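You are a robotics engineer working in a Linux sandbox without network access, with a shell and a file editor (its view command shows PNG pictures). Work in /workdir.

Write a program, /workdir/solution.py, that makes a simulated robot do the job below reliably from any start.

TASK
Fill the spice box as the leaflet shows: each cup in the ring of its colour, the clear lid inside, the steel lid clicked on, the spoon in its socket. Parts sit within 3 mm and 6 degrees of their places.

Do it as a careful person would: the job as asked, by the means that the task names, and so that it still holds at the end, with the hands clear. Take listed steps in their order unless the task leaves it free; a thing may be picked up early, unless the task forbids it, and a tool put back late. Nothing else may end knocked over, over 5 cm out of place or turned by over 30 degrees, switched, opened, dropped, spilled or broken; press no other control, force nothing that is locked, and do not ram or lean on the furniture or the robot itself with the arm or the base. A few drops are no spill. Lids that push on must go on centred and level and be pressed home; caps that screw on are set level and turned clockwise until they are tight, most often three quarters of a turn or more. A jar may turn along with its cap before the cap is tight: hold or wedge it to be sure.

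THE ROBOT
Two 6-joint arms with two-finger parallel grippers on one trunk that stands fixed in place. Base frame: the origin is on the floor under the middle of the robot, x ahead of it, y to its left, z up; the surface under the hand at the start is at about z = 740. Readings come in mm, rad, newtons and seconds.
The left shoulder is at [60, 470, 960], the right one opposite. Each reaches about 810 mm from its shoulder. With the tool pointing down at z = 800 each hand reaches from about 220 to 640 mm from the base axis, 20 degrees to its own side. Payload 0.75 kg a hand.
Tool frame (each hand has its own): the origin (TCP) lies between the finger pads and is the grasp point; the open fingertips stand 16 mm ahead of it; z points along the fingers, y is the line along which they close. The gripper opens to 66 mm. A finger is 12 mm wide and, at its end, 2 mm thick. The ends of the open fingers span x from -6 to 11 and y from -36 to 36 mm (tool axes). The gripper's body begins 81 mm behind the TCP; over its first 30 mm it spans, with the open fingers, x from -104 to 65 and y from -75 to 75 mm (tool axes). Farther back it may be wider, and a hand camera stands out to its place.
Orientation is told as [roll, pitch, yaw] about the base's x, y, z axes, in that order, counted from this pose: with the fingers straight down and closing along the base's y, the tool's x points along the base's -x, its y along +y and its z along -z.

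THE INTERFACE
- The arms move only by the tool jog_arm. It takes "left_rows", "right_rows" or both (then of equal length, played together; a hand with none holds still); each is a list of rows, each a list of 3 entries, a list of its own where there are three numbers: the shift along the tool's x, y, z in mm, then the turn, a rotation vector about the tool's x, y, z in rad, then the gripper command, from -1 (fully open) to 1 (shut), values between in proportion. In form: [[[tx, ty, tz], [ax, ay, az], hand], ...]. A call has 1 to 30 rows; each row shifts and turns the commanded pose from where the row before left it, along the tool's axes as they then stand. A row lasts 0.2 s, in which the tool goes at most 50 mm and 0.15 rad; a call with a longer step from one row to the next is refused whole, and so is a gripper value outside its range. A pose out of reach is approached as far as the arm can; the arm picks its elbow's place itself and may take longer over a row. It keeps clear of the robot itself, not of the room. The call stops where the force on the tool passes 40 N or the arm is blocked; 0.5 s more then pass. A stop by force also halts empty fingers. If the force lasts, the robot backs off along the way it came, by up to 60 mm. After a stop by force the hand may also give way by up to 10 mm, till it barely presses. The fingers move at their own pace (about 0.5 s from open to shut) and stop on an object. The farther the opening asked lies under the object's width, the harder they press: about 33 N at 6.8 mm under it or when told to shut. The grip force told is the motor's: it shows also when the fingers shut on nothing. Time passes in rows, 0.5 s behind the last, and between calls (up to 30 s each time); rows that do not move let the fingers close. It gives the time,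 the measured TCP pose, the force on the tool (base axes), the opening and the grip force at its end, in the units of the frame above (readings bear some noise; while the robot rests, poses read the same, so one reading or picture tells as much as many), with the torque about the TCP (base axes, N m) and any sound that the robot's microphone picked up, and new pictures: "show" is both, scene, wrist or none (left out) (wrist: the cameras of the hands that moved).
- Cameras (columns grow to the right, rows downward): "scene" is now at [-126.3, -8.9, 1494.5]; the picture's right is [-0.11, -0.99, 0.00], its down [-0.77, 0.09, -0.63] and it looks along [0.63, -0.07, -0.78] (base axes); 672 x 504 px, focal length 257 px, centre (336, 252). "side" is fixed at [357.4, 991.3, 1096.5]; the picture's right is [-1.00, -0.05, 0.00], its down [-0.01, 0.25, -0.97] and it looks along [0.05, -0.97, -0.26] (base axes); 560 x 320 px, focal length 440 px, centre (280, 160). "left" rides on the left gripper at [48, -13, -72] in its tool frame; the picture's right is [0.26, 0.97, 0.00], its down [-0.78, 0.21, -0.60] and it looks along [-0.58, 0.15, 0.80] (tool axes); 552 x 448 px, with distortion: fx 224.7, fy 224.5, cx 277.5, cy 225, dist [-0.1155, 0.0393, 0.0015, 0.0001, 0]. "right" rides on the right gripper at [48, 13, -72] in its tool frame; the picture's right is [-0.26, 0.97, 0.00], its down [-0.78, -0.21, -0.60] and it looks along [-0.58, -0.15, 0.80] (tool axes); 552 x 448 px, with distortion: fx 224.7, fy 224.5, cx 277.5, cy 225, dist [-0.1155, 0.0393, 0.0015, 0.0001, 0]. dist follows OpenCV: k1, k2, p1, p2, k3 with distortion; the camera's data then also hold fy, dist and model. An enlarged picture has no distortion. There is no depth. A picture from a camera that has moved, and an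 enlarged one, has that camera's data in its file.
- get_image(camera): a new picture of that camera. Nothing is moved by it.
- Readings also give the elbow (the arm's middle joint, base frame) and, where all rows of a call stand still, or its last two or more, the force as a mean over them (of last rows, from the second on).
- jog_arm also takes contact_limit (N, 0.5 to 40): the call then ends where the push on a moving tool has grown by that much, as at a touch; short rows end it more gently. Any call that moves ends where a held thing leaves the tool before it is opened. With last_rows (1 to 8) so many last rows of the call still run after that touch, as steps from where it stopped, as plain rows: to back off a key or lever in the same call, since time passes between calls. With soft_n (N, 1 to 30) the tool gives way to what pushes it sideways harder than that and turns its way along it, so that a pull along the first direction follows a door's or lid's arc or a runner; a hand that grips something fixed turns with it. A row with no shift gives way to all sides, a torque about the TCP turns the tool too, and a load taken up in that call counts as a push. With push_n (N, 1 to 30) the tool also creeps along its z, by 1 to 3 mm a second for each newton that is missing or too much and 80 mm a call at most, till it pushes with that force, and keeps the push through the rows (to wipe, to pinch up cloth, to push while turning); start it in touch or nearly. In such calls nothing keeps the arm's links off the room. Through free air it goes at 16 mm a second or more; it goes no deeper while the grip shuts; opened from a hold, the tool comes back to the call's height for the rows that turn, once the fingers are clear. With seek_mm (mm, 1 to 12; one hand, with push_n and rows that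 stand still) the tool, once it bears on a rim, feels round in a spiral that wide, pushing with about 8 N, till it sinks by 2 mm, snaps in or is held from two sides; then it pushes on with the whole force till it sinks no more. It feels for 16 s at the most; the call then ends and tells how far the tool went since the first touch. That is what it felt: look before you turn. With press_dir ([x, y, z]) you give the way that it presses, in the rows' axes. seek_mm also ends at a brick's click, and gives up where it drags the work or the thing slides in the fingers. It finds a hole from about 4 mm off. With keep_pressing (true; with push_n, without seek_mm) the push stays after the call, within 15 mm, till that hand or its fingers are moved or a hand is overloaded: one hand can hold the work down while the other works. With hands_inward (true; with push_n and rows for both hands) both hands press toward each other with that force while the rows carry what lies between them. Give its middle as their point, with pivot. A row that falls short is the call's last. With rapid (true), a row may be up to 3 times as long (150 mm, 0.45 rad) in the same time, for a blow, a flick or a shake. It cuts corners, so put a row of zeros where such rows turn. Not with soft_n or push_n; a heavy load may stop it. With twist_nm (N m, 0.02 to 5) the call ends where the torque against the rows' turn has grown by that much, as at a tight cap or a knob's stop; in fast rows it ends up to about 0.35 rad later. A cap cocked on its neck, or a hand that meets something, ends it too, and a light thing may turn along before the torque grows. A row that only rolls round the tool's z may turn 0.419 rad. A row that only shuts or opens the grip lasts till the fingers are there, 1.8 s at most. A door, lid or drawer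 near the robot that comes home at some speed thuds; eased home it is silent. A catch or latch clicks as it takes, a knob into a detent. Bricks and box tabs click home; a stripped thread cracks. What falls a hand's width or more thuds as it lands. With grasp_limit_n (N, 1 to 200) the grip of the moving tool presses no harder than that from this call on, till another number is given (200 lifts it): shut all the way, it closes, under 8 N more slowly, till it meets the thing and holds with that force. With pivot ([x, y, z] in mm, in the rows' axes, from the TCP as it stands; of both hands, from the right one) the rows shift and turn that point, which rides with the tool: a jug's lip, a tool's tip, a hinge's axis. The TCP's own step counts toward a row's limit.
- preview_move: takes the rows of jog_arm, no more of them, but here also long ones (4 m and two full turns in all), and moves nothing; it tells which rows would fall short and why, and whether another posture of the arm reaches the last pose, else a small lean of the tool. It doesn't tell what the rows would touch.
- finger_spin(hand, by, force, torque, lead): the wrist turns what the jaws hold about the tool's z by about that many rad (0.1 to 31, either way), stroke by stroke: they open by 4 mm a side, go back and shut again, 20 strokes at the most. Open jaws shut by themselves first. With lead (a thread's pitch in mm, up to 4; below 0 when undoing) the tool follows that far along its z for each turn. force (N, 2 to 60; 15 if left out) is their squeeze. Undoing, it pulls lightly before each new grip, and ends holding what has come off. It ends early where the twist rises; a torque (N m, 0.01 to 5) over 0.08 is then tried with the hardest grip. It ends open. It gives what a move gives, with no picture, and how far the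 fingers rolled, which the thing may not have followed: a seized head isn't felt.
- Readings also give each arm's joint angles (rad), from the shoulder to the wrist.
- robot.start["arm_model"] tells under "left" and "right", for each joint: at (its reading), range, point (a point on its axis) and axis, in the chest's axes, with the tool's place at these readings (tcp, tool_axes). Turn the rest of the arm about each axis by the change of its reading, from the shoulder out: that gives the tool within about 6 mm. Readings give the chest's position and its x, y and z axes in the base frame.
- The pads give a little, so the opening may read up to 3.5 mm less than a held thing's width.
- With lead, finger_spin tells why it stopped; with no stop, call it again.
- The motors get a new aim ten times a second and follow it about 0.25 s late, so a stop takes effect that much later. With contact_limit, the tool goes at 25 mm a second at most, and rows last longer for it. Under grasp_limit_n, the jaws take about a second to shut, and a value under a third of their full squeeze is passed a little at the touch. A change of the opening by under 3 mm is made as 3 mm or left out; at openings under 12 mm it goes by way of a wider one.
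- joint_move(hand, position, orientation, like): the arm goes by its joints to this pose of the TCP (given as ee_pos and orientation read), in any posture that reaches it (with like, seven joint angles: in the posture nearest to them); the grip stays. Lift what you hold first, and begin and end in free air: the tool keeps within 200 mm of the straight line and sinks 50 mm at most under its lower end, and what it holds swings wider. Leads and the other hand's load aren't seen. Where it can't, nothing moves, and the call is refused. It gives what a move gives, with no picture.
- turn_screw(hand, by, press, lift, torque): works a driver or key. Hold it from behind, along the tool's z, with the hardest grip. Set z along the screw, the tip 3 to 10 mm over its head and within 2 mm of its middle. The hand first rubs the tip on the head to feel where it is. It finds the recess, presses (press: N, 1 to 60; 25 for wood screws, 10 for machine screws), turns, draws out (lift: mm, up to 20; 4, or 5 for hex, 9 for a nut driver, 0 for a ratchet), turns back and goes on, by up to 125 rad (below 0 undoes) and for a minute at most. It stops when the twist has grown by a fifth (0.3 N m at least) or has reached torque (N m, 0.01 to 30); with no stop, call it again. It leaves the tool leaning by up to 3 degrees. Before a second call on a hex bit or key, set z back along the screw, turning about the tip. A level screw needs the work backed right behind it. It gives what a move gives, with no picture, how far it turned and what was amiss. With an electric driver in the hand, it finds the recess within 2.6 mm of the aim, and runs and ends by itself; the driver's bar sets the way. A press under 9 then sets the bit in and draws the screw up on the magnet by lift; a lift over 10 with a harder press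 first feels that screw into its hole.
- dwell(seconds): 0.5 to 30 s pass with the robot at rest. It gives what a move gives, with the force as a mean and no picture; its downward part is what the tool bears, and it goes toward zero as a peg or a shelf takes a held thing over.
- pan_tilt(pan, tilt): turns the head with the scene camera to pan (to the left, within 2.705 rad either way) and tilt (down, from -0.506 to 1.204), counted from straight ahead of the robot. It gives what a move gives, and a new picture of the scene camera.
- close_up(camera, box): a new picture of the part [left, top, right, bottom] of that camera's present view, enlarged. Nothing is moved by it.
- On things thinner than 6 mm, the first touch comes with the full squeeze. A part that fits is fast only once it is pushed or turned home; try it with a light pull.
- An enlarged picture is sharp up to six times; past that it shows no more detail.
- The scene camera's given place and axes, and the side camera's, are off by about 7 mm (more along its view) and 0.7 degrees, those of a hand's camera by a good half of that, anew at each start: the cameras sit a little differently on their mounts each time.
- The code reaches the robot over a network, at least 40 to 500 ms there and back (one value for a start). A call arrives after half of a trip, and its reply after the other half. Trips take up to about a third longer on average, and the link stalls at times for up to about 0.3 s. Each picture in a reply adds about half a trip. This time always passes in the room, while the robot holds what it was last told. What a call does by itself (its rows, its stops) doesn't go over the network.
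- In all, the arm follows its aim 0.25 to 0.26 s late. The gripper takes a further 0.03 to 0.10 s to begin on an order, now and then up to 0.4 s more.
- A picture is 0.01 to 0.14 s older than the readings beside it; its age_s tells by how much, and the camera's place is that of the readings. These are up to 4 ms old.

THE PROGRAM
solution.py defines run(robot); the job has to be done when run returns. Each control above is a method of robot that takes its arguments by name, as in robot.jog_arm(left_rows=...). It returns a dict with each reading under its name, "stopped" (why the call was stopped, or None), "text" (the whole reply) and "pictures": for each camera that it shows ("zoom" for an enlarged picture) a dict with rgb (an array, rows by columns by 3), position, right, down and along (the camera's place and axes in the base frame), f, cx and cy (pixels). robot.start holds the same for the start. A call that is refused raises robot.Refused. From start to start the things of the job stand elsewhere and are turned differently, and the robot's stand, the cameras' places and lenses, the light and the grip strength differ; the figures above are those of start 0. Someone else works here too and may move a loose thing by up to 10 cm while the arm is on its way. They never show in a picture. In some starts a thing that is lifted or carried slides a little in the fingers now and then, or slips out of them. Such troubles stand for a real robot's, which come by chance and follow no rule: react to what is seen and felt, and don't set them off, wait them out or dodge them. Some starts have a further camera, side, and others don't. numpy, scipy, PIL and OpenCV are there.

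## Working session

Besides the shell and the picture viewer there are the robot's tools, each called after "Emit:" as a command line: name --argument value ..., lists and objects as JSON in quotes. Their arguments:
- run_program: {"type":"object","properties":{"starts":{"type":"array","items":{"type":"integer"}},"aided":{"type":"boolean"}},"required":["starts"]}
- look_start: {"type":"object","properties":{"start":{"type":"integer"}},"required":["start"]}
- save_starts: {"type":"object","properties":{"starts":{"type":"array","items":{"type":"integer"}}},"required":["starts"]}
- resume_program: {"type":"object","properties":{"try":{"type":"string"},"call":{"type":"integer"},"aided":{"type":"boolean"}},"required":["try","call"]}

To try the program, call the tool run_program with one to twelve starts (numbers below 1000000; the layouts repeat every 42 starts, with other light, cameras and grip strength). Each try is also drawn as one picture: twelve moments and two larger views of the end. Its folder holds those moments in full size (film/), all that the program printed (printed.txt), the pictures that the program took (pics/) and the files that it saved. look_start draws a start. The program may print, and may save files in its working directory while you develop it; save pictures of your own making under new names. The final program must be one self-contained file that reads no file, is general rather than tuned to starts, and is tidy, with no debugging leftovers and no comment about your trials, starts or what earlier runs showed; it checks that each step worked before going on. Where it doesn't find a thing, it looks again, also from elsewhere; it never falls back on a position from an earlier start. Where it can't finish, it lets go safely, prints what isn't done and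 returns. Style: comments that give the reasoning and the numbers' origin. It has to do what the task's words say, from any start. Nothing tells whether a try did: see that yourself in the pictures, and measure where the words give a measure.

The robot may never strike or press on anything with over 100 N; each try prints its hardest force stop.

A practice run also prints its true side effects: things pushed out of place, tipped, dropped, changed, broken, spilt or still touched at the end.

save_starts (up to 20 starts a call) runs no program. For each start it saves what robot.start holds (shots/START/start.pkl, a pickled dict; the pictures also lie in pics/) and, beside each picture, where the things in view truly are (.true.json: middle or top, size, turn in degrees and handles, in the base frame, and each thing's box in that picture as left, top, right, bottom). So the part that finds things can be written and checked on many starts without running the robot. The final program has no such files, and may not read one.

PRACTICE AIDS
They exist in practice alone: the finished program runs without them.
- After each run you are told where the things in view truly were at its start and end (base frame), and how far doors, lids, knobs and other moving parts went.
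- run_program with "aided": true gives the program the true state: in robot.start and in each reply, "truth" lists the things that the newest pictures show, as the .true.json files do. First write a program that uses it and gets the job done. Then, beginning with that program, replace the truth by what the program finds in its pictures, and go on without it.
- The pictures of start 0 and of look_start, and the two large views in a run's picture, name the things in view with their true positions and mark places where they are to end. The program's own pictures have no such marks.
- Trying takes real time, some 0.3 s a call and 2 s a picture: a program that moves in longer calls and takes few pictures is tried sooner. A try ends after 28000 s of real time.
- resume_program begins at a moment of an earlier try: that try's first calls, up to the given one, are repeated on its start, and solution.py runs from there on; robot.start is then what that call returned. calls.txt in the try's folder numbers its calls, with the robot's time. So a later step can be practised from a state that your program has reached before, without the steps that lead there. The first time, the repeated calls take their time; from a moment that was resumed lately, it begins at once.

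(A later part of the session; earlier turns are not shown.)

```bash
cd /workdir/dev; cat src/10_geom.py src/20_shape.py src/25_things.py
```

```text
import cv2
import numpy as np
from scipy.optimize import linear_sum_assignment
from scipy.spatial import ConvexHull
from scipy.spatial.transform import Rotation

# Lengths are in mm and angles in rad. A pose is a 4 x 4 matrix; a small change of a pose is six
# numbers in the pose's own axes, a shift and then a rotation vector.
DEG = np.pi / 180
UP = np.array([0.0, 0.0, 1.0])
RNG = np.random.default_rng(0)
inv, norm = np.linalg.inv, np.linalg.norm


class Trouble(Exception):
    """A step did not work out; the text says what was seen or felt."""


# ---------------------------------------------------------------------------------- geometry

def rot_x(a):
    return np.array([[1, 0, 0], [0, np.cos(a), -np.sin(a)], [0, np.sin(a), np.cos(a)]])


def rot_y(a):
    return np.array([[np.cos(a), 0, np.sin(a)], [0, 1, 0], [-np.sin(a), 0, np.cos(a)]])


def rot_z(a):
    return np.array([[np.cos(a), -np.sin(a), 0], [np.sin(a), np.cos(a), 0], [0, 0, 1]])


def turn(vector):
    return Rotation.from_rotvec(vector).as_matrix()


def turn_of(R):
    return cv2.Rodrigues(np.ascontiguousarray(R[:3, :3]))[0].ravel()


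def pose(p=(0, 0, 0), R=None):
    T = np.eye(4)
    T[:3, 3] = p
    if R is not None:
        T[:3, :3] = R
    return T


def nudged(T, d):
    return T @ pose(d[:3], turn(d[3:]))


def between(A, B):
    """The change that nudges A into B."""
    D = inv(A) @ B
    return np.r_[D[:3, 3], turn_of(D)]


def shifted(T, v):
    return pose(T[:3, 3] + v, T[:3, :3])


def apply(T, points):
    return np.asarray(points, float) @ T[:3, :3].T + T[:3, 3]


def unit(v):
    return v / (norm(v, axis=-1, keepdims=True) + 1e-12)


def heading(a):
    return np.stack([np.cos(a), np.sin(a), np.zeros_like(a)], -1)


def wrap(a):
    return (a + np.pi) % (2 * np.pi) - np.pi


def yaw_of(T):
    return np.arctan2(T[1, 0] - T[0, 1], T[0, 0] + T[1, 1])


def tilt_of(T):
    return np.arccos(np.clip(T[2, 2], -1, 1))


def upright(p, yaw=0.0):
    return pose(p, rot_z(yaw))


# -------------------------------------------------------------------------------- kinematics

# From the arm model in robot.start, which is the same for both arms: waist, shoulder, elbow,
# forearm roll, wrist pitch, hand roll. The upper arm is cranked by 60 mm over its 300 mm.
SHOULDER = {"left": np.array([60.0, 470.0, 960.0]), "right": np.array([60.0, -470.0, 960.0])}
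UPPER_ARM, FOREARM, HAND, CRANK = np.hypot(300, 60), 300.0, 199.7, np.arctan2(60, 300)
FLANGE = np.array([[0, 0, 1.0], [0, 1, 0], [-1, 0, 0]])
DOWN = np.diag([-1.0, 1.0, -1.0])
STRETCH = 594.0      # farthest use of the 606 mm from shoulder to wrist; the elbow needs some bend
DRIFT = 0.0015       # change of a joint's offset over a move of 300 mm


def forward(side, q):
    a, b = q[1] + CRANK, q[1] + q[2] - np.pi / 2
    wrist = rot_z(q[0]) @ [UPPER_ARM * np.sin(a) + FOREARM * np.cos(b), 0,
                           UPPER_ARM * np.cos(a) - FOREARM * np.sin(b)]
    R = rot_z(q[0]) @ rot_y(b) @ rot_x(q[3]) @ rot_y(q[4]) @ rot_x(q[5]) @ FLANGE
    return pose(SHOULDER[side] + wrist + HAND * R[:, 2], R)


def wrist_of(side, T):
    return T[:3, 3] - HAND * T[:3, 2] - SHOULDER[side]


def joints(side, T):
    """Joint angles with the elbow up; a pose out of reach gives the stretched arm."""
    w = wrist_of(side, T)
    r, d = np.hypot(w[0], w[1]), min(norm(w), UPPER_ARM + FOREARM - 0.01)
    waist = np.arctan2(w[1], w[0])
    a = np.arctan2(r, w[2]) - np.arccos((UPPER_ARM ** 2 + d * d - FOREARM ** 2) / (2 * UPPER_ARM * d))
    b = np.arctan2(UPPER_ARM * np.cos(a) - w[2], r - UPPER_ARM * np.sin(a))
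    M = (rot_z(waist) @ rot_y(b)).T @ T[:3, :3] @ FLANGE.T
    return np.array([waist, a - CRANK, b + np.pi / 2 - a + CRANK, np.arctan2(M[1, 0], -M[2, 0]),
                     np.arccos(np.clip(M[0, 0], -1, 1)), np.arctan2(M[0, 1], M[0, 2])])


def tool_axes(yaw, lean=0.0):
    """Fingers down, turned by yaw; a positive lean swings their tips away from the camera."""
    return rot_z(yaw) @ rot_y(-lean) @ DOWN


def read_pose(reply, side):
    R = Rotation.from_euler("xyz", reply[side + "_orientation"]).as_matrix() @ DOWN
    return pose(reply[side + "_ee_pos"], R)


# ------------------------------------------------------------------------------------ shapes

class Shape:
    """What a thing shows to a camera, in its own axes (z up, origin under its middle).

    rims (x, y, z, r) and lines (from, to) are edges. walls (x, y, r, z0, z1) are tubes, which give
    an outline and hide what is behind them, as do plates (x, y, z, r) and blocks (corner points).
    tints (points, colour) are patches of known colour.
    """

    def __init__(self, rims=(), lines=(), walls=(), plates=(), blocks=(), tints=()):
        self.rims, self.lines, self.walls, self.plates = list(rims), list(lines), list(walls), list(plates)
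        self.blocks = [ConvexHull(b).equations for b in blocks]
        self.spots = np.array([p for points, _ in tints for p in points], float)
        self.colours = np.array([colour for points, colour in tints for _ in points])

    def edges(self, eye, step):
        """Points about `step` apart on the edges as seen from `eye`, and the edges' directions."""
        points, along, lines = [], [], list(self.lines)
        for x, y, z, r in self.rims:
            a = np.linspace(0, 2 * np.pi, int(np.clip(2 * np.pi * r / step, 12, 100)), endpoint=False)
            points.append([x, y, z] + r * heading(a))
            along.append(heading(a + np.pi / 2))
        for x, y, r, z0, z1 in self.walls:
            away = np.hypot(eye[0] - x, eye[1] - y)
            for hand in (-1, 1) if away > 1.15 * r else ():
                foot = [x, y, 0] + r * heading(np.arctan2(eye[1] - y, eye[0] - x) + hand * np.arccos(r / away))
                lines.append((foot + z0 * UP, foot + z1 * UP))
        for a, b in np.array(lines, float):
            n = int(np.clip(norm(b - a) / step, 2, 40))
            points.append(a + (np.arange(n)[:, None] + 0.5) / n * (b - a))
            along.append(np.tile(unit(b - a), (n, 1)))
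        return np.vstack(points), np.vstack(along)

    def hides(self, points, eye):
        """Which points are out of the eye's sight behind this shape."""
        ray, hidden = unit(eye - points), np.zeros(len(points), bool)
        for x, y, r, z0, z1 in self.walls:
            # The tube is taken 0.2 mm slimmer so that it does not hide its own outline.
            rel, a = points[:, :2] - [x, y], (ray[:, :2] ** 2).sum(1) + 1e-12
            b = (rel * ray[:, :2]).sum(1) / a
            root = b * b - ((rel ** 2).sum(1) - (r - 0.2) ** 2) / a
            for hand in (-1, 1):
                s = hand * np.sqrt(np.abs(root)) - b
                z = points[:, 2] + s * ray[:, 2]
                hidden |= (root > 0) & (s > 1.5) & (z > z0) & (z < z1)
        for x, y, z, r in self.plates:
            s = (z - points[:, 2]) / (ray[:, 2] + 1e-12)
            hidden |= (s > 0.3) & (norm(points[:, :2] + s[:, None] * ray[:, :2] - [x, y], axis=1) < r)
        for faces in self.blocks:
            closing = ray @ faces[:, :3].T + 1e-12
            s = -(points @ faces[:, :3].T + faces[:, 3]) / closing
            enter = np.where(closing < 0, s, 0.5).max(1, initial=0.5)
            leave = np.where(closing > 0, s, np.inf).min(1)
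            hidden |= enter < np.minimum(leave, norm(eye - points, axis=1))
        return hidden


def brick(xs, ys, zs):
    return [(x, y, z) for x in xs for y in ys for z in zs]


def loop(corners):
    return list(zip(corners, corners[1:] + corners[:1]))


def around(centre, r, n=6):
    return np.asarray(centre, float) + r * heading(np.arange(n) * 2 * np.pi / n)


# The sizes below were measured by fitting these very shapes to enlarged pictures from several sides.
# A colour is the logarithm of red, green and blue over those of the table top in the same picture
# of the head camera, which takes out brightness and colour cast.
TABLE = 740.0          # height of the table top, as given
BOARD_TOP = 9.0        # the two boards on which the parts are laid out
BOARD_HALF = np.array([165.0, 155.0])

# The box: its x axis points at the blue key, and the spoon's socket stands off its -y side.
BOX_OUT, BOX_IN, BOX_TOP, BOX_FLOOR = 87.0, 84.9, 56.0, 4.2
SOCKET_Y, SOCKET_TOP = -106.4, 40.6
BOX = Shape(
    rims=[(0, 0, BOX_TOP, BOX_OUT), (0, 0, BOX_TOP, BOX_IN), (0, 0, BOX_FLOOR, BOX_IN), (0, 0, 0, BOX_OUT),
          (0, SOCKET_Y, SOCKET_TOP, 6.45), (0, SOCKET_Y, SOCKET_TOP, 4.3), (0, SOCKET_Y, 5.8, 6.45)],
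    lines=loop([(78, -5, BOX_FLOOR), (78, -5, 39.8), (78, 0, 48.5), (78, 5, 39.8), (78, 5, BOX_FLOOR)]),
    walls=[(0, 0, BOX_OUT, 0, BOX_TOP), (0, SOCKET_Y, 6.45, 5.8, SOCKET_TOP)],
    plates=[(0, 0, BOX_FLOOR - 0.1, BOX_OUT)],
    tints=[([(78, 0, z) for z in (28, 33, 38)], (-1.89, -1.56, -0.94))])

# The holder: its x axis points at the notch. The rings are listed in the leaflet's order of filling.
HOLDER_TOP, RING_PITCH = 20.0, 56.0
RINGS = {"salt": np.zeros(3)}
RINGS.update((name, RING_PITCH * heading(a * DEG)) for name, a in (
    ("fennel", 30), ("mustard", -30), ("chilli", 90), ("turmeric", -90), ("rock salt", -150), ("cumin", 150)))
RING_COLOURS = {"salt": (0.17, 0.20, 0.27), "fennel": (-0.36, -0.19, -0.53), "mustard": (-1.08, -1.07, -0.98),
                "chilli": (-0.22, -0.84, -0.81), "turmeric": (0.05, -0.13, -0.66),
                "rock salt": (0.07, -0.12, -0.01), "cumin": (-0.59, -0.75, -0.81)}
HOLDER = Shape(
    rims=[(0, 0, HOLDER_TOP, 83)] + [(x, y, HOLDER_TOP, r) for x, y, _ in RINGS.values() for r in (21.6, 26)],
    plates=[(0, 0, HOLDER_TOP - 0.1, 83)],
    tints=[(around(RINGS[name] + HOLDER_TOP * UP, 23.8), colour) for name, colour in RING_COLOURS.items()])

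# A cup: rim, surface of the spice, and the upper edge of the chamfer round its foot.
CUP_RADIUS, CUP_TOP, SPICE_TOP = 21.0, 43.0, 34.3
SPICE_COLOURS = {"salt": (0.03, 0.06, 0.12), "fennel": (-0.55, -0.36, -0.84), "mustard": (-1.03, -1.08, -1.01),
                 "chilli": (-0.07, -0.99, -1.06), "turmeric": (0.02, -0.25, -1.34),
                 "rock salt": (-0.01, -0.28, -0.18), "cumin": (-0.63, -0.85, -1.0)}


def cup_shape(colour):
    return Shape(rims=[(0, 0, CUP_TOP, 20.3), (0, 0, SPICE_TOP, 19.5), (0, 0, 3.8, CUP_RADIUS)],
                 walls=[(0, 0, CUP_RADIUS, 3.8, CUP_TOP - 1)],
                 plates=[(0, 0, SPICE_TOP - 0.1, CUP_RADIUS), (0, 0, 3.8, CUP_RADIUS - 0.5)],
                 tints=[(around(SPICE_TOP * UP, r), colour) for r in (6, 13)])


# Of the clear lid only the knob hides anything. The steel lid is a drum on a wider skirt.
CLEAR_LID = Shape(rims=[(0, 0, 1.6, 83), (0, 0, 6.5, 10), (0, 0, 18.7, 10), (0, 0, 21, 8)],
                  walls=[(0, 0, 10, 6.5, 18.7)], plates=[(0, 0, 18.7, 10)],
                  tints=[(around(21 * UP, 4), (0.24, 0.26, 0.31))])
STEEL_LID = Shape(
    rims=[(0, 0, 3, 91), (0, 0, 11.2, 91), (0, 0, 11.2, 81), (0, 0, 26.5, 81),
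          (0, 0, 33, 12.8), (0, 0, 47.1, 12.8), (0, 0, 49, 10.9)],
    walls=[(0, 0, 91, 3, 11.2), (0, 0, 81, 11.2, 26.5), (0, 0, 12.8, 33, 47.1)],
    plates=[(0, 0, 11.1, 91), (0, 0, 26.5, 81), (0, 0, 47.1, 12.8)],
    tints=[(around(49 * UP, 6), (-1.28, -1.29, -1.25))])

# The spoon stands on the tip of its handle, with the hollow of its bowl toward -x, in a wooden block.
SPOON = Shape(
    lines=loop([(-2.7, 12 * np.cos(a), 71 + 12 * np.sin(a)) for a in np.arange(14) * 2 * np.pi / 14]),
    rims=[(0, 0, 1.5, 2.6)], walls=[(0, 0, 3, 2, 58)])
BLOCK = Shape(lines=loop([(-15, -15, 22), (15, -15, 22), (15, 15, 22), (-15, 15, 22)])
              + loop([(-15, -15, 0), (15, -15, 0), (15, 15, 0), (-15, 15, 0)])
              + [((x, y, 0), (x, y, 22)) for x in (-15, 15) for y in (-15, 15)],
              rims=[(0, 0, 22, 4)], blocks=[brick((-14.8, 14.8), (-14.8, 14.8), (0, 21.9))],
              tints=[(brick((-10, 10), (-10, 10), (22,)), (-0.49, -0.75, -0.9))])
BOARD = Shape(lines=loop([(x * BOARD_HALF[0], y * BOARD_HALF[1], BOARD_TOP)
                          for x, y in ((-1, -1), (1, -1), (1, 1), (-1, 1))]),
              tints=[(brick((-152, -50, 50, 152), (-142, -50, 50, 142), (BOARD_TOP,)), (-0.92, -0.68, -0.46))])


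def finger_section(opening, z, hand, margin=0.0):
    """Corners of a finger's cross-section at tool height z: it widens from a 9 x 2 mm tip at z = 16."""
    d = 17 - z
    front, back = 7.4 + 0.205 * d + margin, -1.7 - 0.351 * d - margin
    inner, outer = opening / 2 - 0.15 + 0.095 * d - margin, opening / 2 + 1.64 + 0.428 * d + margin
    return [(x, hand * y, z + margin) for x, y in ((front, inner), (front, outer), (back, outer), (back, inner))]


def fingers(opening):
    """The fingers' outline as a hand's camera sees it, and what they and their knuckles hide."""
    lines, blocks = [], []
    for hand in (-1, 1):
        tip, root = finger_section(opening, 16.1, hand), finger_section(opening, -14, hand)
        lines += [(tip[1], root[1]), (tip[0], tip[3]), (tip[3], root[3])]
        blocks.append(finger_section(opening, 16.1, hand, 1.0) + finger_section(opening, -45, hand, 1.0))
        blocks.append(brick((-26, 32), (hand * (opening / 2 + 3), hand * (opening / 2 + 32)), (-82, -36)))
    return Shape(lines=lines), Shape(blocks=blocks)
```

```bash
cd /workdir/dev; cat src/30_fit.py src/40_world.py
```

```text
# ---------------------------------------------------------------- fitting a shape to a picture

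class View:
    """A picture with its lens. Camera axes: x right, y down, z along the view."""

    def __init__(self, picture):
        u, _, vt = np.linalg.svd(np.array([picture["right"], picture["down"], picture["along"]]).T)
        self.told = pose(picture["position"], u @ vt)
        self.focal = np.array([picture["f"], picture.get("fy", picture["f"])])
        self.centre = np.array([picture["cx"], picture["cy"]]) - 0.5
        self.lens = picture.get("dist")
        self.rgb = picture["rgb"].astype(np.float32) / 255
        self.size = np.array(self.rgb.shape[1::-1])
        # The square root evens out the grain and lets edges in the shade count as much as lit ones.
        self.image = cv2.GaussianBlur(np.sqrt(self.rgb + 0.01), (0, 0), 0.7)
        self.field, self.grain = edge_field(self.image)

    def pixels(self, X):
        """Where points, given in the camera's axes, lie in the picture."""
        x, y = (np.clip(X[..., k] / np.maximum(X[..., 2], 1), -3, 3) for k in (0, 1))
        if self.lens is not None:
            k1, k2, p1, p2, k3 = self.lens
            r = x * x + y * y
            g = 1 + r * (k1 + r * (k2 + r * k3))
            x, y = x * g + 2 * p1 * x * y + p2 * (r + 2 * x * x), y * g + p1 * (r + 2 * y * y) + 2 * p2 * x * y
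        return np.stack([x, y], -1) * self.focal + self.centre

    def inside(self, uv, margin=3):
        return ((uv > margin) & (uv < self.size - 1 - margin)).all(-1)

    def linearised(self, C, points, along):
        """For a thing at C: its edge points' pixels, their normals, and pixels per change of C."""
        X = apply(C, points)
        uv = self.pixels(X)
        tangent = unit(self.pixels(X + 0.05 * along @ C[:3, :3].T) - uv)
        normal = tangent[:, ::-1] * [1, -1]
        slope = np.stack([((self.pixels(X + 0.01 * C[:3, k]) - uv) * normal).sum(1) for k in range(3)], 1) / 0.01
        return uv, normal, np.c_[slope, np.cross(points, slope)]

    def peaks(self, uv, normal, reach):
        """The four strongest edges across each point: their offsets in pixels and weights (0 to 1)."""
        t = np.arange(-reach - 1, reach + 1.01, 0.5)
        across = uv[:, None] + t[:, None] * normal[:, None]
        tangent = normal[:, None, ::-1] * [1, -1]
        profile = np.mean([sample(self.image, across + k * tangent) for k in (-1.5, 0, 1.5)], 0)
        g = norm(profile[:, 2:] - profile[:, :-2], axis=2)
        a, b, c = g[:, :-2], g[:, 1:-1], g[:, 2:]
        where = t[2:-2] + 0.25 * (a - c) / np.minimum(a - 2 * b + c, -1e-9)
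        strength = np.where((b >= a) & (b > c), b, 0)
        best = np.argsort(-strength, 1)[:, :4]
        strength = np.take_along_axis(strength, best, 1)
        return np.take_along_axis(where, best, 1), strength ** 2 / (strength ** 2 + self.grain ** 2)


def sample(image, uv):
    return cv2.remap(image, uv.astype(np.float32), None, cv2.INTER_LINEAR, borderMode=cv2.BORDER_REPLICATE)


def edge_field(image):
    """Edge directions as double-angle vectors, so that polarity drops out and speckle averages away.

    Their length saturates at edges well above the grain, which is returned too.
    """
    gx, gy = (cv2.Sobel(image, cv2.CV_32F, k, 1 - k, scale=1 / 8) for k in (1, 0))
    xx, xy, yy = (gx * gx).sum(2), (gx * gy).sum(2), (gy * gy).sum(2)
    grain = max(0.009, 2.0 * float(np.sqrt(np.median(xx + yy))))
    return np.dstack([xx - yy, 2 * xy]) / (xx + yy + 4 * grain ** 2)[..., None], grain


def doubled(normal):
    return np.stack([normal[:, 0] ** 2 - normal[:, 1] ** 2, 2 * normal[:, 0] * normal[:, 1]], 1)


def draws(cov, n):
    w, v = np.linalg.eigh(cov)
    return RNG.normal(size=(n, 6)) @ (v * np.sqrt(np.maximum(w, 0))).T


def search(view, C, prior, points, along):
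    """Bring a rough pose within a few pixels: try many, on less and less blurred edges."""
    keep = RNG.permutation(len(points))[:160]
    points, along = points[keep], along[keep]
    _, normal, J = view.linearised(C, points, along)
    stiff, soft = J.T @ J / len(J), inv(prior)
    spread = np.sqrt(np.trace(stiff @ prior))
    if spread < 2.5:
        return C
    tried = draws(prior * 1.7, 2500)
    for blur in [b for b in (9, 9, 5, 5, 2.5, 2.5, 1.3) if b < max(0.6 * spread, 2.6)]:
        moved = points @ turn(tried[:, 3:]).transpose(0, 2, 1) + tried[:, None, :3]
        uv = view.pixels(apply(C, moved))
        match = (sample(cv2.GaussianBlur(view.field, (0, 0), blur), uv) * doubled(normal)).sum(2)
        score = (match * view.inside(uv)).mean(1)
        score = score / max(score.max(), 1e-9) - 0.008 * ((tried @ soft) * tried).sum(1)
        best = tried[np.argsort(-score)[:50]]
        tried = np.r_[best, np.repeat(best, 20, 0) + draws(inv(3 * soft + 8 * stiff / blur ** 2), 1000)]
    return nudged(C, best[0])


def refine(view, expected, prior, C, points, along, reach):
    """Lock the edges on: returns the pose, and the information and pull that the picture alone gives.

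    Rims lie close beside each other, so the fit starts from many poses and keeps the best ending.
    """
    uv, normal, J = view.linearised(C, points, along)
    where, weight = view.peaks(uv, normal, reach)
    # Neighbouring points share their errors: a picture counts as 40 points of 0.3 px at the most.
    worth = min(1, 40 / len(J)) / 0.3 ** 2
    soft, back = inv(prior), between(C, expected)
    d = np.r_[np.zeros((1, 6)), draws(inv(soft + 30 * J.T @ J / len(J) / reach ** 2), 40)]
    for width in np.r_[np.linspace(0.35 * reach, 0.7, 5), 0.7, 0.7, 0.7]:
        like = weight * np.exp(-0.5 * ((d @ J.T)[..., None] - where) ** 2 / width ** 2)
        pick = like.argmax(2)
        like, aim = like.max(2), where[np.arange(len(J)), pick]
        info = worth * (like[:, None] * J.T) @ J
        pull = worth * (like * aim) @ J
        d = np.linalg.solve(info + soft, (pull + soft @ back)[..., None])[..., 0]
    best = np.argmax(worth * 0.7 ** 2 * like.sum(1) - 0.5 * (((d - back) @ soft) * (d - back)).sum(1))
    return nudged(C, d[best]), info[best], pull[best] - info[best] @ d[best], like[best].mean()


def fit(view, expected, prior, visible):
    """Find a thing that is expected at a pose in the camera's axes, with covariance `prior`.

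    visible(C) gives its edge points in sight. Returns the pose, the information, the pull and the
    share of those points that lie on an edge of the picture; None if too little is in sight.
    """
    C = expected
    for reach in (None, 6, 3):
        points, along = visible(C)
        if len(points) < 20:
            return None
        if reach is None:
            C = search(view, C, prior, points, along)
        else:
            C, info, pull, share = refine(view, expected, prior, C, points, along, reach)
    return C, info, pull, share


# ------------------------------------------------------------- what is believed about the scene

class Belief:
    """One Kalman filter over named blocks, each a pose or a vector of six numbers."""

    def __init__(self):
        self.value, self.rows, self.cov = {}, {}, np.zeros((0, 0))

    def put(self, name, value, spread):
        """Start a block afresh; spread is its six standard deviations or its covariance."""
        if name not in self.rows:
            self.rows[name] = np.arange(6) + len(self.cov)
            self.cov = np.pad(self.cov, (0, 6))
        self.value[name] = value
        self.cov[self.rows[name]] = self.cov[:, self.rows[name]] = 0
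        self.loosen(name, spread)

    def loosen(self, name, spread):
        spread = np.asarray(spread, float)
        self.cov[np.ix_(self.rows[name], self.rows[name])] += spread if spread.ndim == 2 else np.diag(spread ** 2)

    def changed(self, change, names):
        value = dict(self.value)
        for name in names:
            d = change[self.rows[name]]
            value[name] = nudged(value[name], d) if value[name].ndim == 2 else value[name] + d
        return value

    def slope(self, model, names, change):
        """The pose that `model` gives after a change of the state, and its derivative by the state."""
        value = self.changed(change, names)
        T, H = model(value), np.zeros((6, len(self.cov)))
        for name in names:
            for row in self.rows[name]:
                step = change.copy()
                step[row] += 1e-4
                H[:, row] = between(T, model({**value, name: self.changed(step, [name])[name]})) / 1e-4
        return T, H

    def predict(self, model, names):
        T, H = self.slope(model, names, np.zeros(len(self.cov)))
        return T, H @ self.cov @ H.T

    def update(self, model, names, seen, info, pull):
        """Take in a sighting. It is linearised twice because the first errors are several degrees."""
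        change = np.zeros(len(self.cov))
        for _ in range(2):
            T, H = self.slope(model, names, change)
            gain = self.cov @ H.T @ inv(np.eye(6) + info @ H @ self.cov @ H.T)
            change = gain @ (pull - info @ (between(seen, T) - H @ change))
        self.value = self.changed(change, self.rows)
        self.cov = self.cov - gain @ info @ H @ self.cov
        self.cov = (self.cov + self.cov.T) / 2


class Thing:
    """A thing of the job. Its pose is kept relative to its parent: a hand, another thing or nothing.

    solids (x, y, r, height) are what a hand has to keep clear of. `sure` is the share of its edge
    points that has to lie on edges of a picture for it to count as seen there. It stands level on a
    board if its middle is `base` or more inside the board's edge.
    """

    def __init__(self, name, shape, solids, sure, base, turns=False):
        self.name, self.shape, self.solids, self.sure, self.base = name, shape, solids, sure, base
        self.turns, self.parent, self.known = turns, None, False

    def spread(self, across, height, tilt, yaw):
        """Standard deviations for its pose; a round thing's yaw is left out."""
        return np.array([across, across, height, tilt, tilt, yaw if self.turns else 1e-3])


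class World:
    """The things, the errors of arms and cameras, and the looking that keeps them up to date.

    The readings come from the motors, and the true hand lies up to 6 degrees from them. Six joint
    offsets an arm and the camera's place on the hand explain that, so they are estimated along with
    the things from every picture.
    """

    def __init__(self, robot):
        self.robot, self.belief, self.arms = robot, Belief(), {}
        self.belief.put("scene", pose(), [7, 7, 10, 0.7 * DEG, 0.7 * DEG, 0.7 * DEG])
        self.box = Thing("box", BOX, [(0, 0, BOX_OUT, BOX_TOP), (0, SOCKET_Y, 7, SOCKET_TOP)], 0.5, 25, True)
        self.holder = Thing("holder", HOLDER, [(0, 0, 83, HOLDER_TOP)], 0.5, 80, True)
        self.cups = [Thing(name, cup_shape(SPICE_COLOURS[name]), [(0, 0, CUP_RADIUS, CUP_TOP)], 0.42, 12)
                     for name in RINGS]
        self.clear_lid = Thing("clear lid", CLEAR_LID, [(0, 0, 83, 3), (0, 0, 10, 21)], 0.4, 25)
        self.steel_lid = Thing("steel lid", STEEL_LID, [(0, 0, 91, 11), (0, 0, 81, 29), (0, 0, 13, 49)], 0.45, 25)
        self.spoon = Thing("spoon", SPOON, [(0, 0, 12, 83)], 0.4, 0, True)
        self.block = Thing("spoon block", BLOCK, [(0, 0, 20, 22)], 0.5, 0, True)
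        self.boards = [Thing(side + " board", BOARD, [], 0.35, 0, True) for side in ("right", "left")]
        self.things = [*self.boards, self.box, self.holder, self.steel_lid, self.clear_lid, self.block,
                       *self.cups, self.spoon]
        self.table_edge = None

    # Poses, as functions of the filter's values.

    def chain(self, thing):
        """The blocks that a thing's pose depends on."""
        return [] if thing is None else [thing.name] + self.chain(thing.parent)

    def at(self, thing, value=None):
        value = value or self.belief.value
        if isinstance(thing, Arm):
            return forward(thing.name, thing.q + value[thing.name])
        return value[thing.name] if thing.parent is None else self.at(thing.parent, value) @ value[thing.name]

    def camera(self, view, value=None):
        value = value or self.belief.value
        if view.arm is None:
            return view.told @ value["scene"] @ value["shake"]
        return self.at(view.arm, value) @ value[view.arm.mount] @ value["shake"]

    def settle(self, thing, T, spread, parent=None):
        """From now on the thing is at T relative to `parent`."""
        thing.parent, thing.known = parent, True
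        self.belief.put(thing.name, T, spread)

    def others(self, *but):
        return [t for t in self.things if t.known and t not in but]

    def inside_boards(self, points):
        """How far points lie inside the edge of a board, seen from above; negative beside the boards."""
        depths = [(BOARD_HALF - np.abs(apply(inv(self.at(b)), points)[..., :2])).min(-1)
                  for b in self.boards if b.known]
        return np.max(depths, 0)

    def rest(self, thing, p):
        """The height at which a thing would stand at p, and whether it would be level there."""
        if thing in self.boards:
            return TABLE, True
        if thing is not self.box and self.box.known and norm((p - self.at(self.box)[:3, 3])[:2]) < BOX_OUT:
            return TABLE + 12, False
        depth = self.inside_boards(p)
        if depth > thing.base:
            return TABLE + BOARD_TOP, True
        if depth < -thing.solids[0][2] - 3:
            return TABLE, True
        return TABLE + BOARD_TOP * (0.9 if depth > 20 else 0.5), False

    # Pictures.

    def picture(self, arm=None, box=None):
        """A picture from a hand or from the head, enlarged if a box is given."""
        name = arm.name if arm else "scene"
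        if box is None:
            view = View(self.robot.get_image(camera=name)["pictures"][name])
        else:
            view = View(self.robot.close_up(camera=name, box=[int(v) for v in box])["pictures"]["zoom"])
        view.arm = arm
        if arm:
            arm.q = joints(arm.name, view.told @ inv(arm.told_mount))
        # What no calibration explains (lens, rounding, the picture's age) is new in every picture.
        self.belief.put("shake", pose(), [0.15, 0.15, 0.3, 0.0007, 0.0007, 0.0007])
        return view

    def in_sight(self, view, thing, T, points, eye):
        """Which points of a thing at T no other thing and no finger hides from the eye."""
        points, free = apply(T, points), np.ones(len(points), bool)
        screens = [(t.shape, self.at(t)) for t in self.others(thing)]
        if view.arm:
            screens.append((fingers(view.arm.opening)[1], self.at(view.arm)))
        for shape, place in screens:
            free &= ~shape.hides(apply(inv(place), points), apply(inv(place), eye))
        return free

    def visible(self, view, thing, C, camera):
        """Edge points, some 4 px apart, of a thing at C in the camera's axes that the picture can show."""
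        eye = inv(C)[:3, 3]
        points, along = thing.shape.edges(eye, 4 * norm(eye) / view.focal[0])
        X = apply(C, points)
        keep = view.inside(view.pixels(X)) & (X[:, 2] > 20) & ~thing.shape.hides(points, eye)
        keep &= self.in_sight(view, thing, camera @ C, points, camera[:3, 3])
        return points[keep], along[keep]

    def model(self, view, thing):
        names = ["shake"] + ([view.arm.name, view.arm.mount] if view.arm else ["scene"]) + self.chain(thing)
        return lambda value: inv(self.camera(view, value)) @ self.at(thing, value), list(dict.fromkeys(names))

    def sight(self, view, thing, slack=None):
        """Fit a thing where it is believed to be, give or take a further slack. Changes nothing."""
        expected, prior = self.belief.predict(*self.model(view, thing))
        if slack is not None:
            prior = prior + np.diag(slack ** 2)
        # Occlusion is judged with the thing where it is believed to be, the camera where the fit puts it.
        place = self.at(thing)
        return fit(view, expected, prior, lambda C: self.visible(view, thing, C, place @ inv(C)))

    def observe(self, view, thing, slack=None):
        """Look for a thing in a picture and learn from it: True, False, or None if it is out of sight.

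        With a slack, the thing may have shifted that much; this is believed if it fits clearly better.
        """
        seen = self.sight(view, thing)
        if seen is None:
            return None
        if slack is not None:
            moved = self.sight(view, thing, slack)
            if moved and moved[3] > max(seen[3] + 0.07, thing.sure):
                self.belief.loosen(thing.name, slack)
                seen = moved
        if seen[3] < thing.sure:
            return False
        self.belief.update(*self.model(view, thing), *seen[:3])
        return True

    def find_fingers(self, arm):
        """The fingers' outline tells where the camera truly sits on the hand."""
        view = self.picture(arm)
        outline = fingers(arm.opening)[0].edges(None, 1.2)

        def model(value):
            return inv(value[arm.mount] @ value["shake"])

        names = [arm.mount, "shake"]
        seen = fit(view, *self.belief.predict(model, names), lambda C: outline)
        if seen[3] > 0.6:
            self.belief.update(model, names, *seen[:3])
        return seen[3] > 0.6
```

```bash
cd /workdir/dev; cat src/50_survey.py src/60_arm.py
```

```text
# ------------------------------------------------------------ the overview from the head camera

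class Survey:
    """Three enlarged pictures of the table from the head, taken with both hands out of the way.

    Known things are checked where they should be; what is not there is searched for all over.
    """

    STRIPS = ((-650, -170), (-170, 170), (170, 650))      # of the table, from y to y

    def __init__(self, world, head):
        self.world, self.views = world, []
        for low, high in self.STRIPS:
            # Enlarged three times, a picture covers a whole board and a cup is 35 px wide.
            middle = head.pixels(apply(inv(head.told), [450, 0.75 * (low + high) / 2, TABLE + 20]))
            view = world.picture(box=np.r_[middle - head.size / 6, middle + head.size / 6])
            bright = view.rgb.sum(2)
            table = np.median(view.rgb[bright > np.percentile(bright, 55)], 0)
            view.colour = np.log((cv2.GaussianBlur(view.rgb, (0, 0), 0.8) + 0.01) / table)
            view.soft_field = cv2.GaussianBlur(view.field, (0, 0), 1.3)
            self.views.append(view)

    def view_of(self, p):
        return self.views[int(p[1] > self.STRIPS[0][1]) + int(p[1] > self.STRIPS[1][1])]

    def update(self):
        world = self.world
        for thing in world.others():
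            if thing is not world.spoon and not self.confirm(thing):
                thing.known = False
        for thing in world.things:
            if not thing.known and thing is not world.spoon:
                self.hunt(thing)
        if world.table_edge is None and world.box.known:
            world.table_edge = self.table_edge(world.at(world.box)[1, 3])

    def confirm(self, thing):
        """Whether a thing is still about where it was; what is covered is taken to be."""
        world = self.world
        view = self.view_of(world.at(thing)[:3, 3])
        if thing in world.cups and self.tint(view, thing, world.at(thing)) < 0.25:
            return False
        return world.observe(view, thing, thing.spread(4, 1, 0.01, 0.05)) is not False

    def tint(self, view, thing, T, shifts=np.zeros((1, 1, 3)), among_others=True):
        """How well the picture shows a thing's colours (0 to 1) with the thing at T plus each shift."""
        shape, camera = thing.shape, self.world.camera(view)
        shown = ~shape.hides(shape.spots, apply(inv(T), camera[:3, 3]))
        if among_others:
            shown &= self.world.in_sight(view, thing, T, shape.spots, camera[:3, 3])
        if shown.sum() < min(3, len(shown)):
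            return np.full(len(shifts), 0.4)
        uv = view.pixels(apply(inv(camera), apply(T, shape.spots[shown]) + shifts))
        error = sample(view.colour, uv) - shape.colours[shown]
        # Shade changes the brightness by much more than the hue.
        shade = error.mean(2, keepdims=True)
        return np.exp(-0.5 * ((shade[..., 0] / 0.3) ** 2 + ((error - shade) ** 2).sum(2) / 0.13 ** 2)).mean(1)

    def scan(self, thing, T, half=48, step=3, colours=True):
        """The best match of edges and colours within a square round T: its score and pose."""
        view = self.view_of(T[:3, 3])
        back = inv(self.world.camera(view))
        eye = inv(back @ T)[:3, 3]
        points, along = thing.shape.edges(eye, 5)
        keep = np.flatnonzero(~thing.shape.hides(points, eye))
        keep = keep[::1 + len(keep) // 130]
        normal = view.linearised(back @ T, points[keep], along[keep])[1]
        grid = np.arange(-half, half + 0.1, step)
        shifts = np.stack(np.meshgrid(grid, grid, [0]), -1).reshape(-1, 1, 3)
        uv = view.pixels(apply(back @ T, points[keep]) + shifts @ back[:3, :3].T)
        score = ((sample(view.soft_field, uv) * doubled(normal)).sum(2) * view.inside(uv)).mean(1)
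        if colours:
            score *= 0.15 + self.tint(view, thing, T, shifts, among_others=False)
        score *= ~self.taken(thing, apply(T, 0.5 * thing.solids[0][3] * UP if thing.solids else 0 * UP) + shifts[:, 0])
        return score.max(), shifted(T, shifts[score.argmax(), 0])

    def taken(self, thing, points):
        """Where a thing's middle cannot be, because another loose thing is there."""
        world, taken = self.world, np.zeros(len(points), bool)
        for other in world.others(thing, world.spoon, *world.boards) if thing.solids else ():
            nested = world.box in (thing, other) or other.parent is not None
            if not nested or thing in world.cups and other in world.cups:
                reach = 0.7 * (thing.solids[0][2] + other.solids[0][2])
                taken |= norm(points[:, :2] - world.at(other)[:2, 3], axis=1) < reach
        return taken

    def sweep(self, thing, turns, z, ys=(-600, 601), count=3, **how):
        """The best few matches over the whole table, for each of some orientations at a height."""
        # Behind the boards stands the leaflet, whose drawings would pass for the real parts.
        far = max([self.world.at(b)[0, 3] + BOARD_HALF[0] + 65 for b in self.world.boards if b.known], default=700)
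        found = [self.scan(thing, pose((x, y, z), R), **how) for R in turns
                 for x in np.arange(far - 48, far - 530, -96) for y in np.arange(*ys, 96)]
        best = []
        for score, T in sorted(found, key=lambda f: -f[0]):
            if len(best) < count and all(norm(T[:2, 3] - other[:2, 3]) > 25 for _, other in best):
                best.append((score, T))
        return best

    def candidates(self, thing):
        """Likely poses of an upright thing. One that can be turned is placed first and turned second."""
        world, z = self.world, TABLE + 5
        if thing in world.boards:
            ys = (-480, -100) if thing is world.boards[0] else (192, 500)
            rough = self.sweep(thing, [rot_z(a * DEG) for a in range(-15, 16, 3)], TABLE, ys, 1, step=4)
        elif thing is world.holder:
            rough = self.sweep(thing, [rot_z(a * DEG) for a in range(0, 60, 15)], z + 3, count=2, colours=False)
        else:
            rough = self.sweep(thing, [np.eye(3)], z, colours=thing is not world.box)
        if thing in (world.box, world.holder, world.block):
            yaws = np.arange(-42, 46, 6) if thing is world.block else np.arange(0, 360, 3)
            rough = [max((self.scan(thing, upright(T[:3, 3], a * DEG), 6, 2) for a in yaws), key=lambda f: f[0])
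                     for _, T in rough]
        return [T for score, T in sorted(rough, key=lambda f: -f[0]) if score > 0.12]

    def hunt(self, thing):
        world = self.world
        for T in self.candidates(thing):
            view = self.view_of(T[:3, 3])
            ray = T[:3, 3] + 20 * UP - world.camera(view)[:3, 3]
            z, level = world.rest(thing, T[:3, 3])
            T = shifted(T, ray * (z - T[2, 3]) / ray[2])
            tilt = 0.002 if level else 0.2 if thing in world.cups else 0.07
            if self.adopt(view, thing, T, 0.5 if level else 5, tilt):
                return

    def adopt(self, view, thing, T, height, tilt):
        """Take a thing to be at about T if its shape fits the picture there."""
        world, camera = self.world, self.world.camera(view)
        # Until the head camera is calibrated, the table may seem some 10 mm too near or too far.
        doubt = np.sqrt(world.belief.cov.diagonal()[world.belief.rows["scene"]])
        prior = np.diag(thing.spread(4, height + doubt[2], tilt + doubt[3], 0.05) ** 2)
        seen = fit(view, inv(camera) @ T, prior, lambda C: world.visible(view, thing, C, camera))
        if seen is None or seen[3] < thing.sure:
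            return False
        world.settle(thing, T, thing.spread(30, height, tilt, 0.3))
        world.belief.update(*world.model(view, thing), *seen[:3])
        return True

    def table_edge(self, y):
        """The x of the table's front edge, where the bright top gives way to the dark below it."""
        view, xs = self.view_of([0, y]), np.arange(130.0, 480)
        grid = np.stack(np.meshgrid(xs, y + np.arange(-100, 101, 10), [TABLE]), -1)[:, :, 0]
        uv = view.pixels(apply(inv(self.world.camera(view)), grid))
        lit = np.median(sample(view.colour, uv).mean(2) > -0.45, 0)
        return xs[np.argmax(np.convolve(lit, np.ones(15), "valid") == 15)]


# -------------------------------------------------------------------------------------- arms

class Arm:
    """One arm, steered by where its hand truly is.

    A joint comes to rest off its command by its sag, plus or minus its friction according to the way
    it last moved. Both are added to the command beforehand, and learnt anew from each free move.
    """

    def __init__(self, world, side):
        self.world, self.robot, self.name, self.mount = world, world.robot, side, side + " camera"
        self.parent, self.held, self.grip, self.calibrated = None, None, -1.0, False
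        self.take(self.robot.start)
        self.aim = self.read
        self.told_mount = inv(self.read) @ View(self.robot.start["pictures"][side]).told
        world.belief.put(self.mount, self.told_mount, [3, 3, 4, 0.4 * DEG, 0.4 * DEG, 0.4 * DEG])
        self.forget_offsets()
        # Sag and friction a joint as measured with an empty hand, and how much they are to be trusted.
        self.lag = 1e-3 * np.array([[0, -18, -7, 0, -3, 0], [4.5, 13, 9, 2, 2, 6]]).T
        self.lag_cov = 1e-6 * np.array([np.diag([a * a, b * b])
                                        for a, b in zip((3, 10, 7, 3, 5, 3), (2, 4, 4, 2, 2, 3))])

    def forget_offsets(self):
        self.world.belief.put(self.name, np.zeros(6), np.full(6, 1.6 * DEG))
        self.calibrated = False

    def take(self, reply):
        self.reply, self.read = reply, read_pose(reply, self.name)
        self.q, self.opening = joints(self.name, self.read), reply[self.name + "_width"]

    @property
    def here(self):
        return self.world.at(self)

    def reading_for(self, T):
        """The joint readings at which the hand truly is at T."""
        return joints(self.name, T) - self.world.belief.value[self.name]

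    def jump(self, T):
        """Go by the joints to a pose as it is read; for free air only."""
        turned = Rotation.from_matrix(T[:3, :3] @ DOWN).as_euler("xyz")
        self.take(self.robot.joint_move(hand=self.name, position=T[:3, 3].tolist(), orientation=turned.tolist()))
        self.aim = T

    def send(self, poses, **how):
        """Command a run of poses. Returns why the robot stopped on the way, or None."""
        rows = []
        for T in poses:
            d = between(self.aim, T)
            # A row may take 50 mm and 0.15 rad.
            n = int(max(norm(d[:3]) / 48, norm(d[3:]) / 0.145)) + 1
            for step in [nudged(self.aim, d * (k + 1) / n) for k in range(n)]:
                row, self.aim = between(self.aim, step), step
                rows.append([row[:3].tolist(), row[3:].tolist(), self.grip])
        for k in range(0, len(rows), 30):
            self.take(self.robot.jog_arm(**{self.name + "_rows": rows[k:k + 30]}, **how))
            if self.reply["stopped"]:
                self.aim = self.read      # after a stop the robot goes on from where the hand is
                return self.reply["stopped"]
        return None

    def set_opening(self, width, **how):
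        self.grip = float(np.clip(1 - width / 33, -1, 1))
        return self.send([self.aim], **how)

    def path(self, start, goal, step):
        """Poses on the straight way. The hand turns about the vertical, so what it holds stays level."""
        D = goal[:3, :3] @ start[:3, :3].T
        q0, q1 = joints(self.name, start), joints(self.name, goal)
        # Of the two ways round, take the one on which the last joint does not run into its stop.
        twist = q1[0] - q0[0] - (q1[5] - q0[5])
        twist += wrap(yaw_of(D) - twist)
        rest = turn_of(start[:3, :3].T @ rot_z(-twist) @ goal[:3, :3])
        shift = goal[:3, 3] - start[:3, 3]
        n = int(max(norm(shift) / step, (abs(twist) + norm(rest)) / 0.11)) + 1
        poses = []
        for s in np.arange(1, n + 1) / n:
            T = pose(start[:3, 3] + s * shift, rot_z(s * twist) @ start[:3, :3] @ turn(s * rest))
            w = wrist_of(self.name, T)
            over = norm(w[:2]) - np.sqrt(max(STRETCH ** 2 - w[2] ** 2, 0))
            poses.append(shifted(T, -max(over, 0) * unit(w * [1, 1, 0])))
        return poses

    def go(self, *goals, step=28, free=True, **how):
        """Move through some poses. `free` says that nothing is touched. Returns a stop's reason."""
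        start = last = self.here
        poses, q, sense, travel = [], self.q, np.zeros(6), 0.0
        for goal in goals:
            for T in self.path(last, goal, step):
                change, q = self.reading_for(T) - q, self.reading_for(T)
                sense = np.clip(sense + change / 0.0006, -1, 1)
                travel += norm(change)
                poses.append(forward(self.name, q + self.lag[:, 0] + sense * self.lag[:, 1]))
            last = goal
        stopped = self.send(poses + poses[-1:], **how)
        # The offsets drift a little with posture and load.
        self.world.belief.loosen(self.name, np.full(6, DRIFT * np.sqrt(norm(between(start, last) / [300, 300, 300, 2, 2, 2]))))
        if free and not stopped:
            self.learn(joints(self.name, self.aim) - self.q, sense, travel)
        return stopped

    def learn(self, lag, sense, travel):
        for j, wander in enumerate((1, 4, 4, 1.5, 2, 1.5)):
            self.lag_cov[j] += np.diag([1, 0.3]) * (wander * 1e-3) ** 2 * (2 * travel + 0.02)
            if abs(sense[j]) > 0.99:      # a joint that stood still tells nothing
                H = np.array([1, sense[j]])
                gain = self.lag_cov[j] @ H / (H @ self.lag_cov[j] @ H + 0.0008 ** 2)
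                self.lag[j] += gain * (lag[j] - H @ self.lag[j])
                self.lag_cov[j] -= np.outer(gain, H @ self.lag_cov[j])

    def move(self, *goals, **how):
        """A move through free air, on which a stop means trouble."""
        stopped = self.go(*goals, **how)
        if stopped:
            raise Trouble(f"the {self.name} arm was stopped: {stopped}")

    def miss(self, goal, point=(0, 0, 0)):
        """How far a point that rides with the hand is from where it would be with the hand at `goal`."""
        return apply(self.here, point) - apply(goal, point)

    def arrive(self, goal, across=1.2, height=1.5, point=(0, 0, 0), tries=5, step=15):
        """Move, and correct until the point is within the tolerances; the joints stick and slip."""
        for _ in range(tries):
            miss = self.miss(goal, point)
            if norm(miss[:2]) < across and abs(miss[2]) < height and norm(between(self.here, goal)[3:]) < 0.025:
                break
            self.move(goal, step=step)
```

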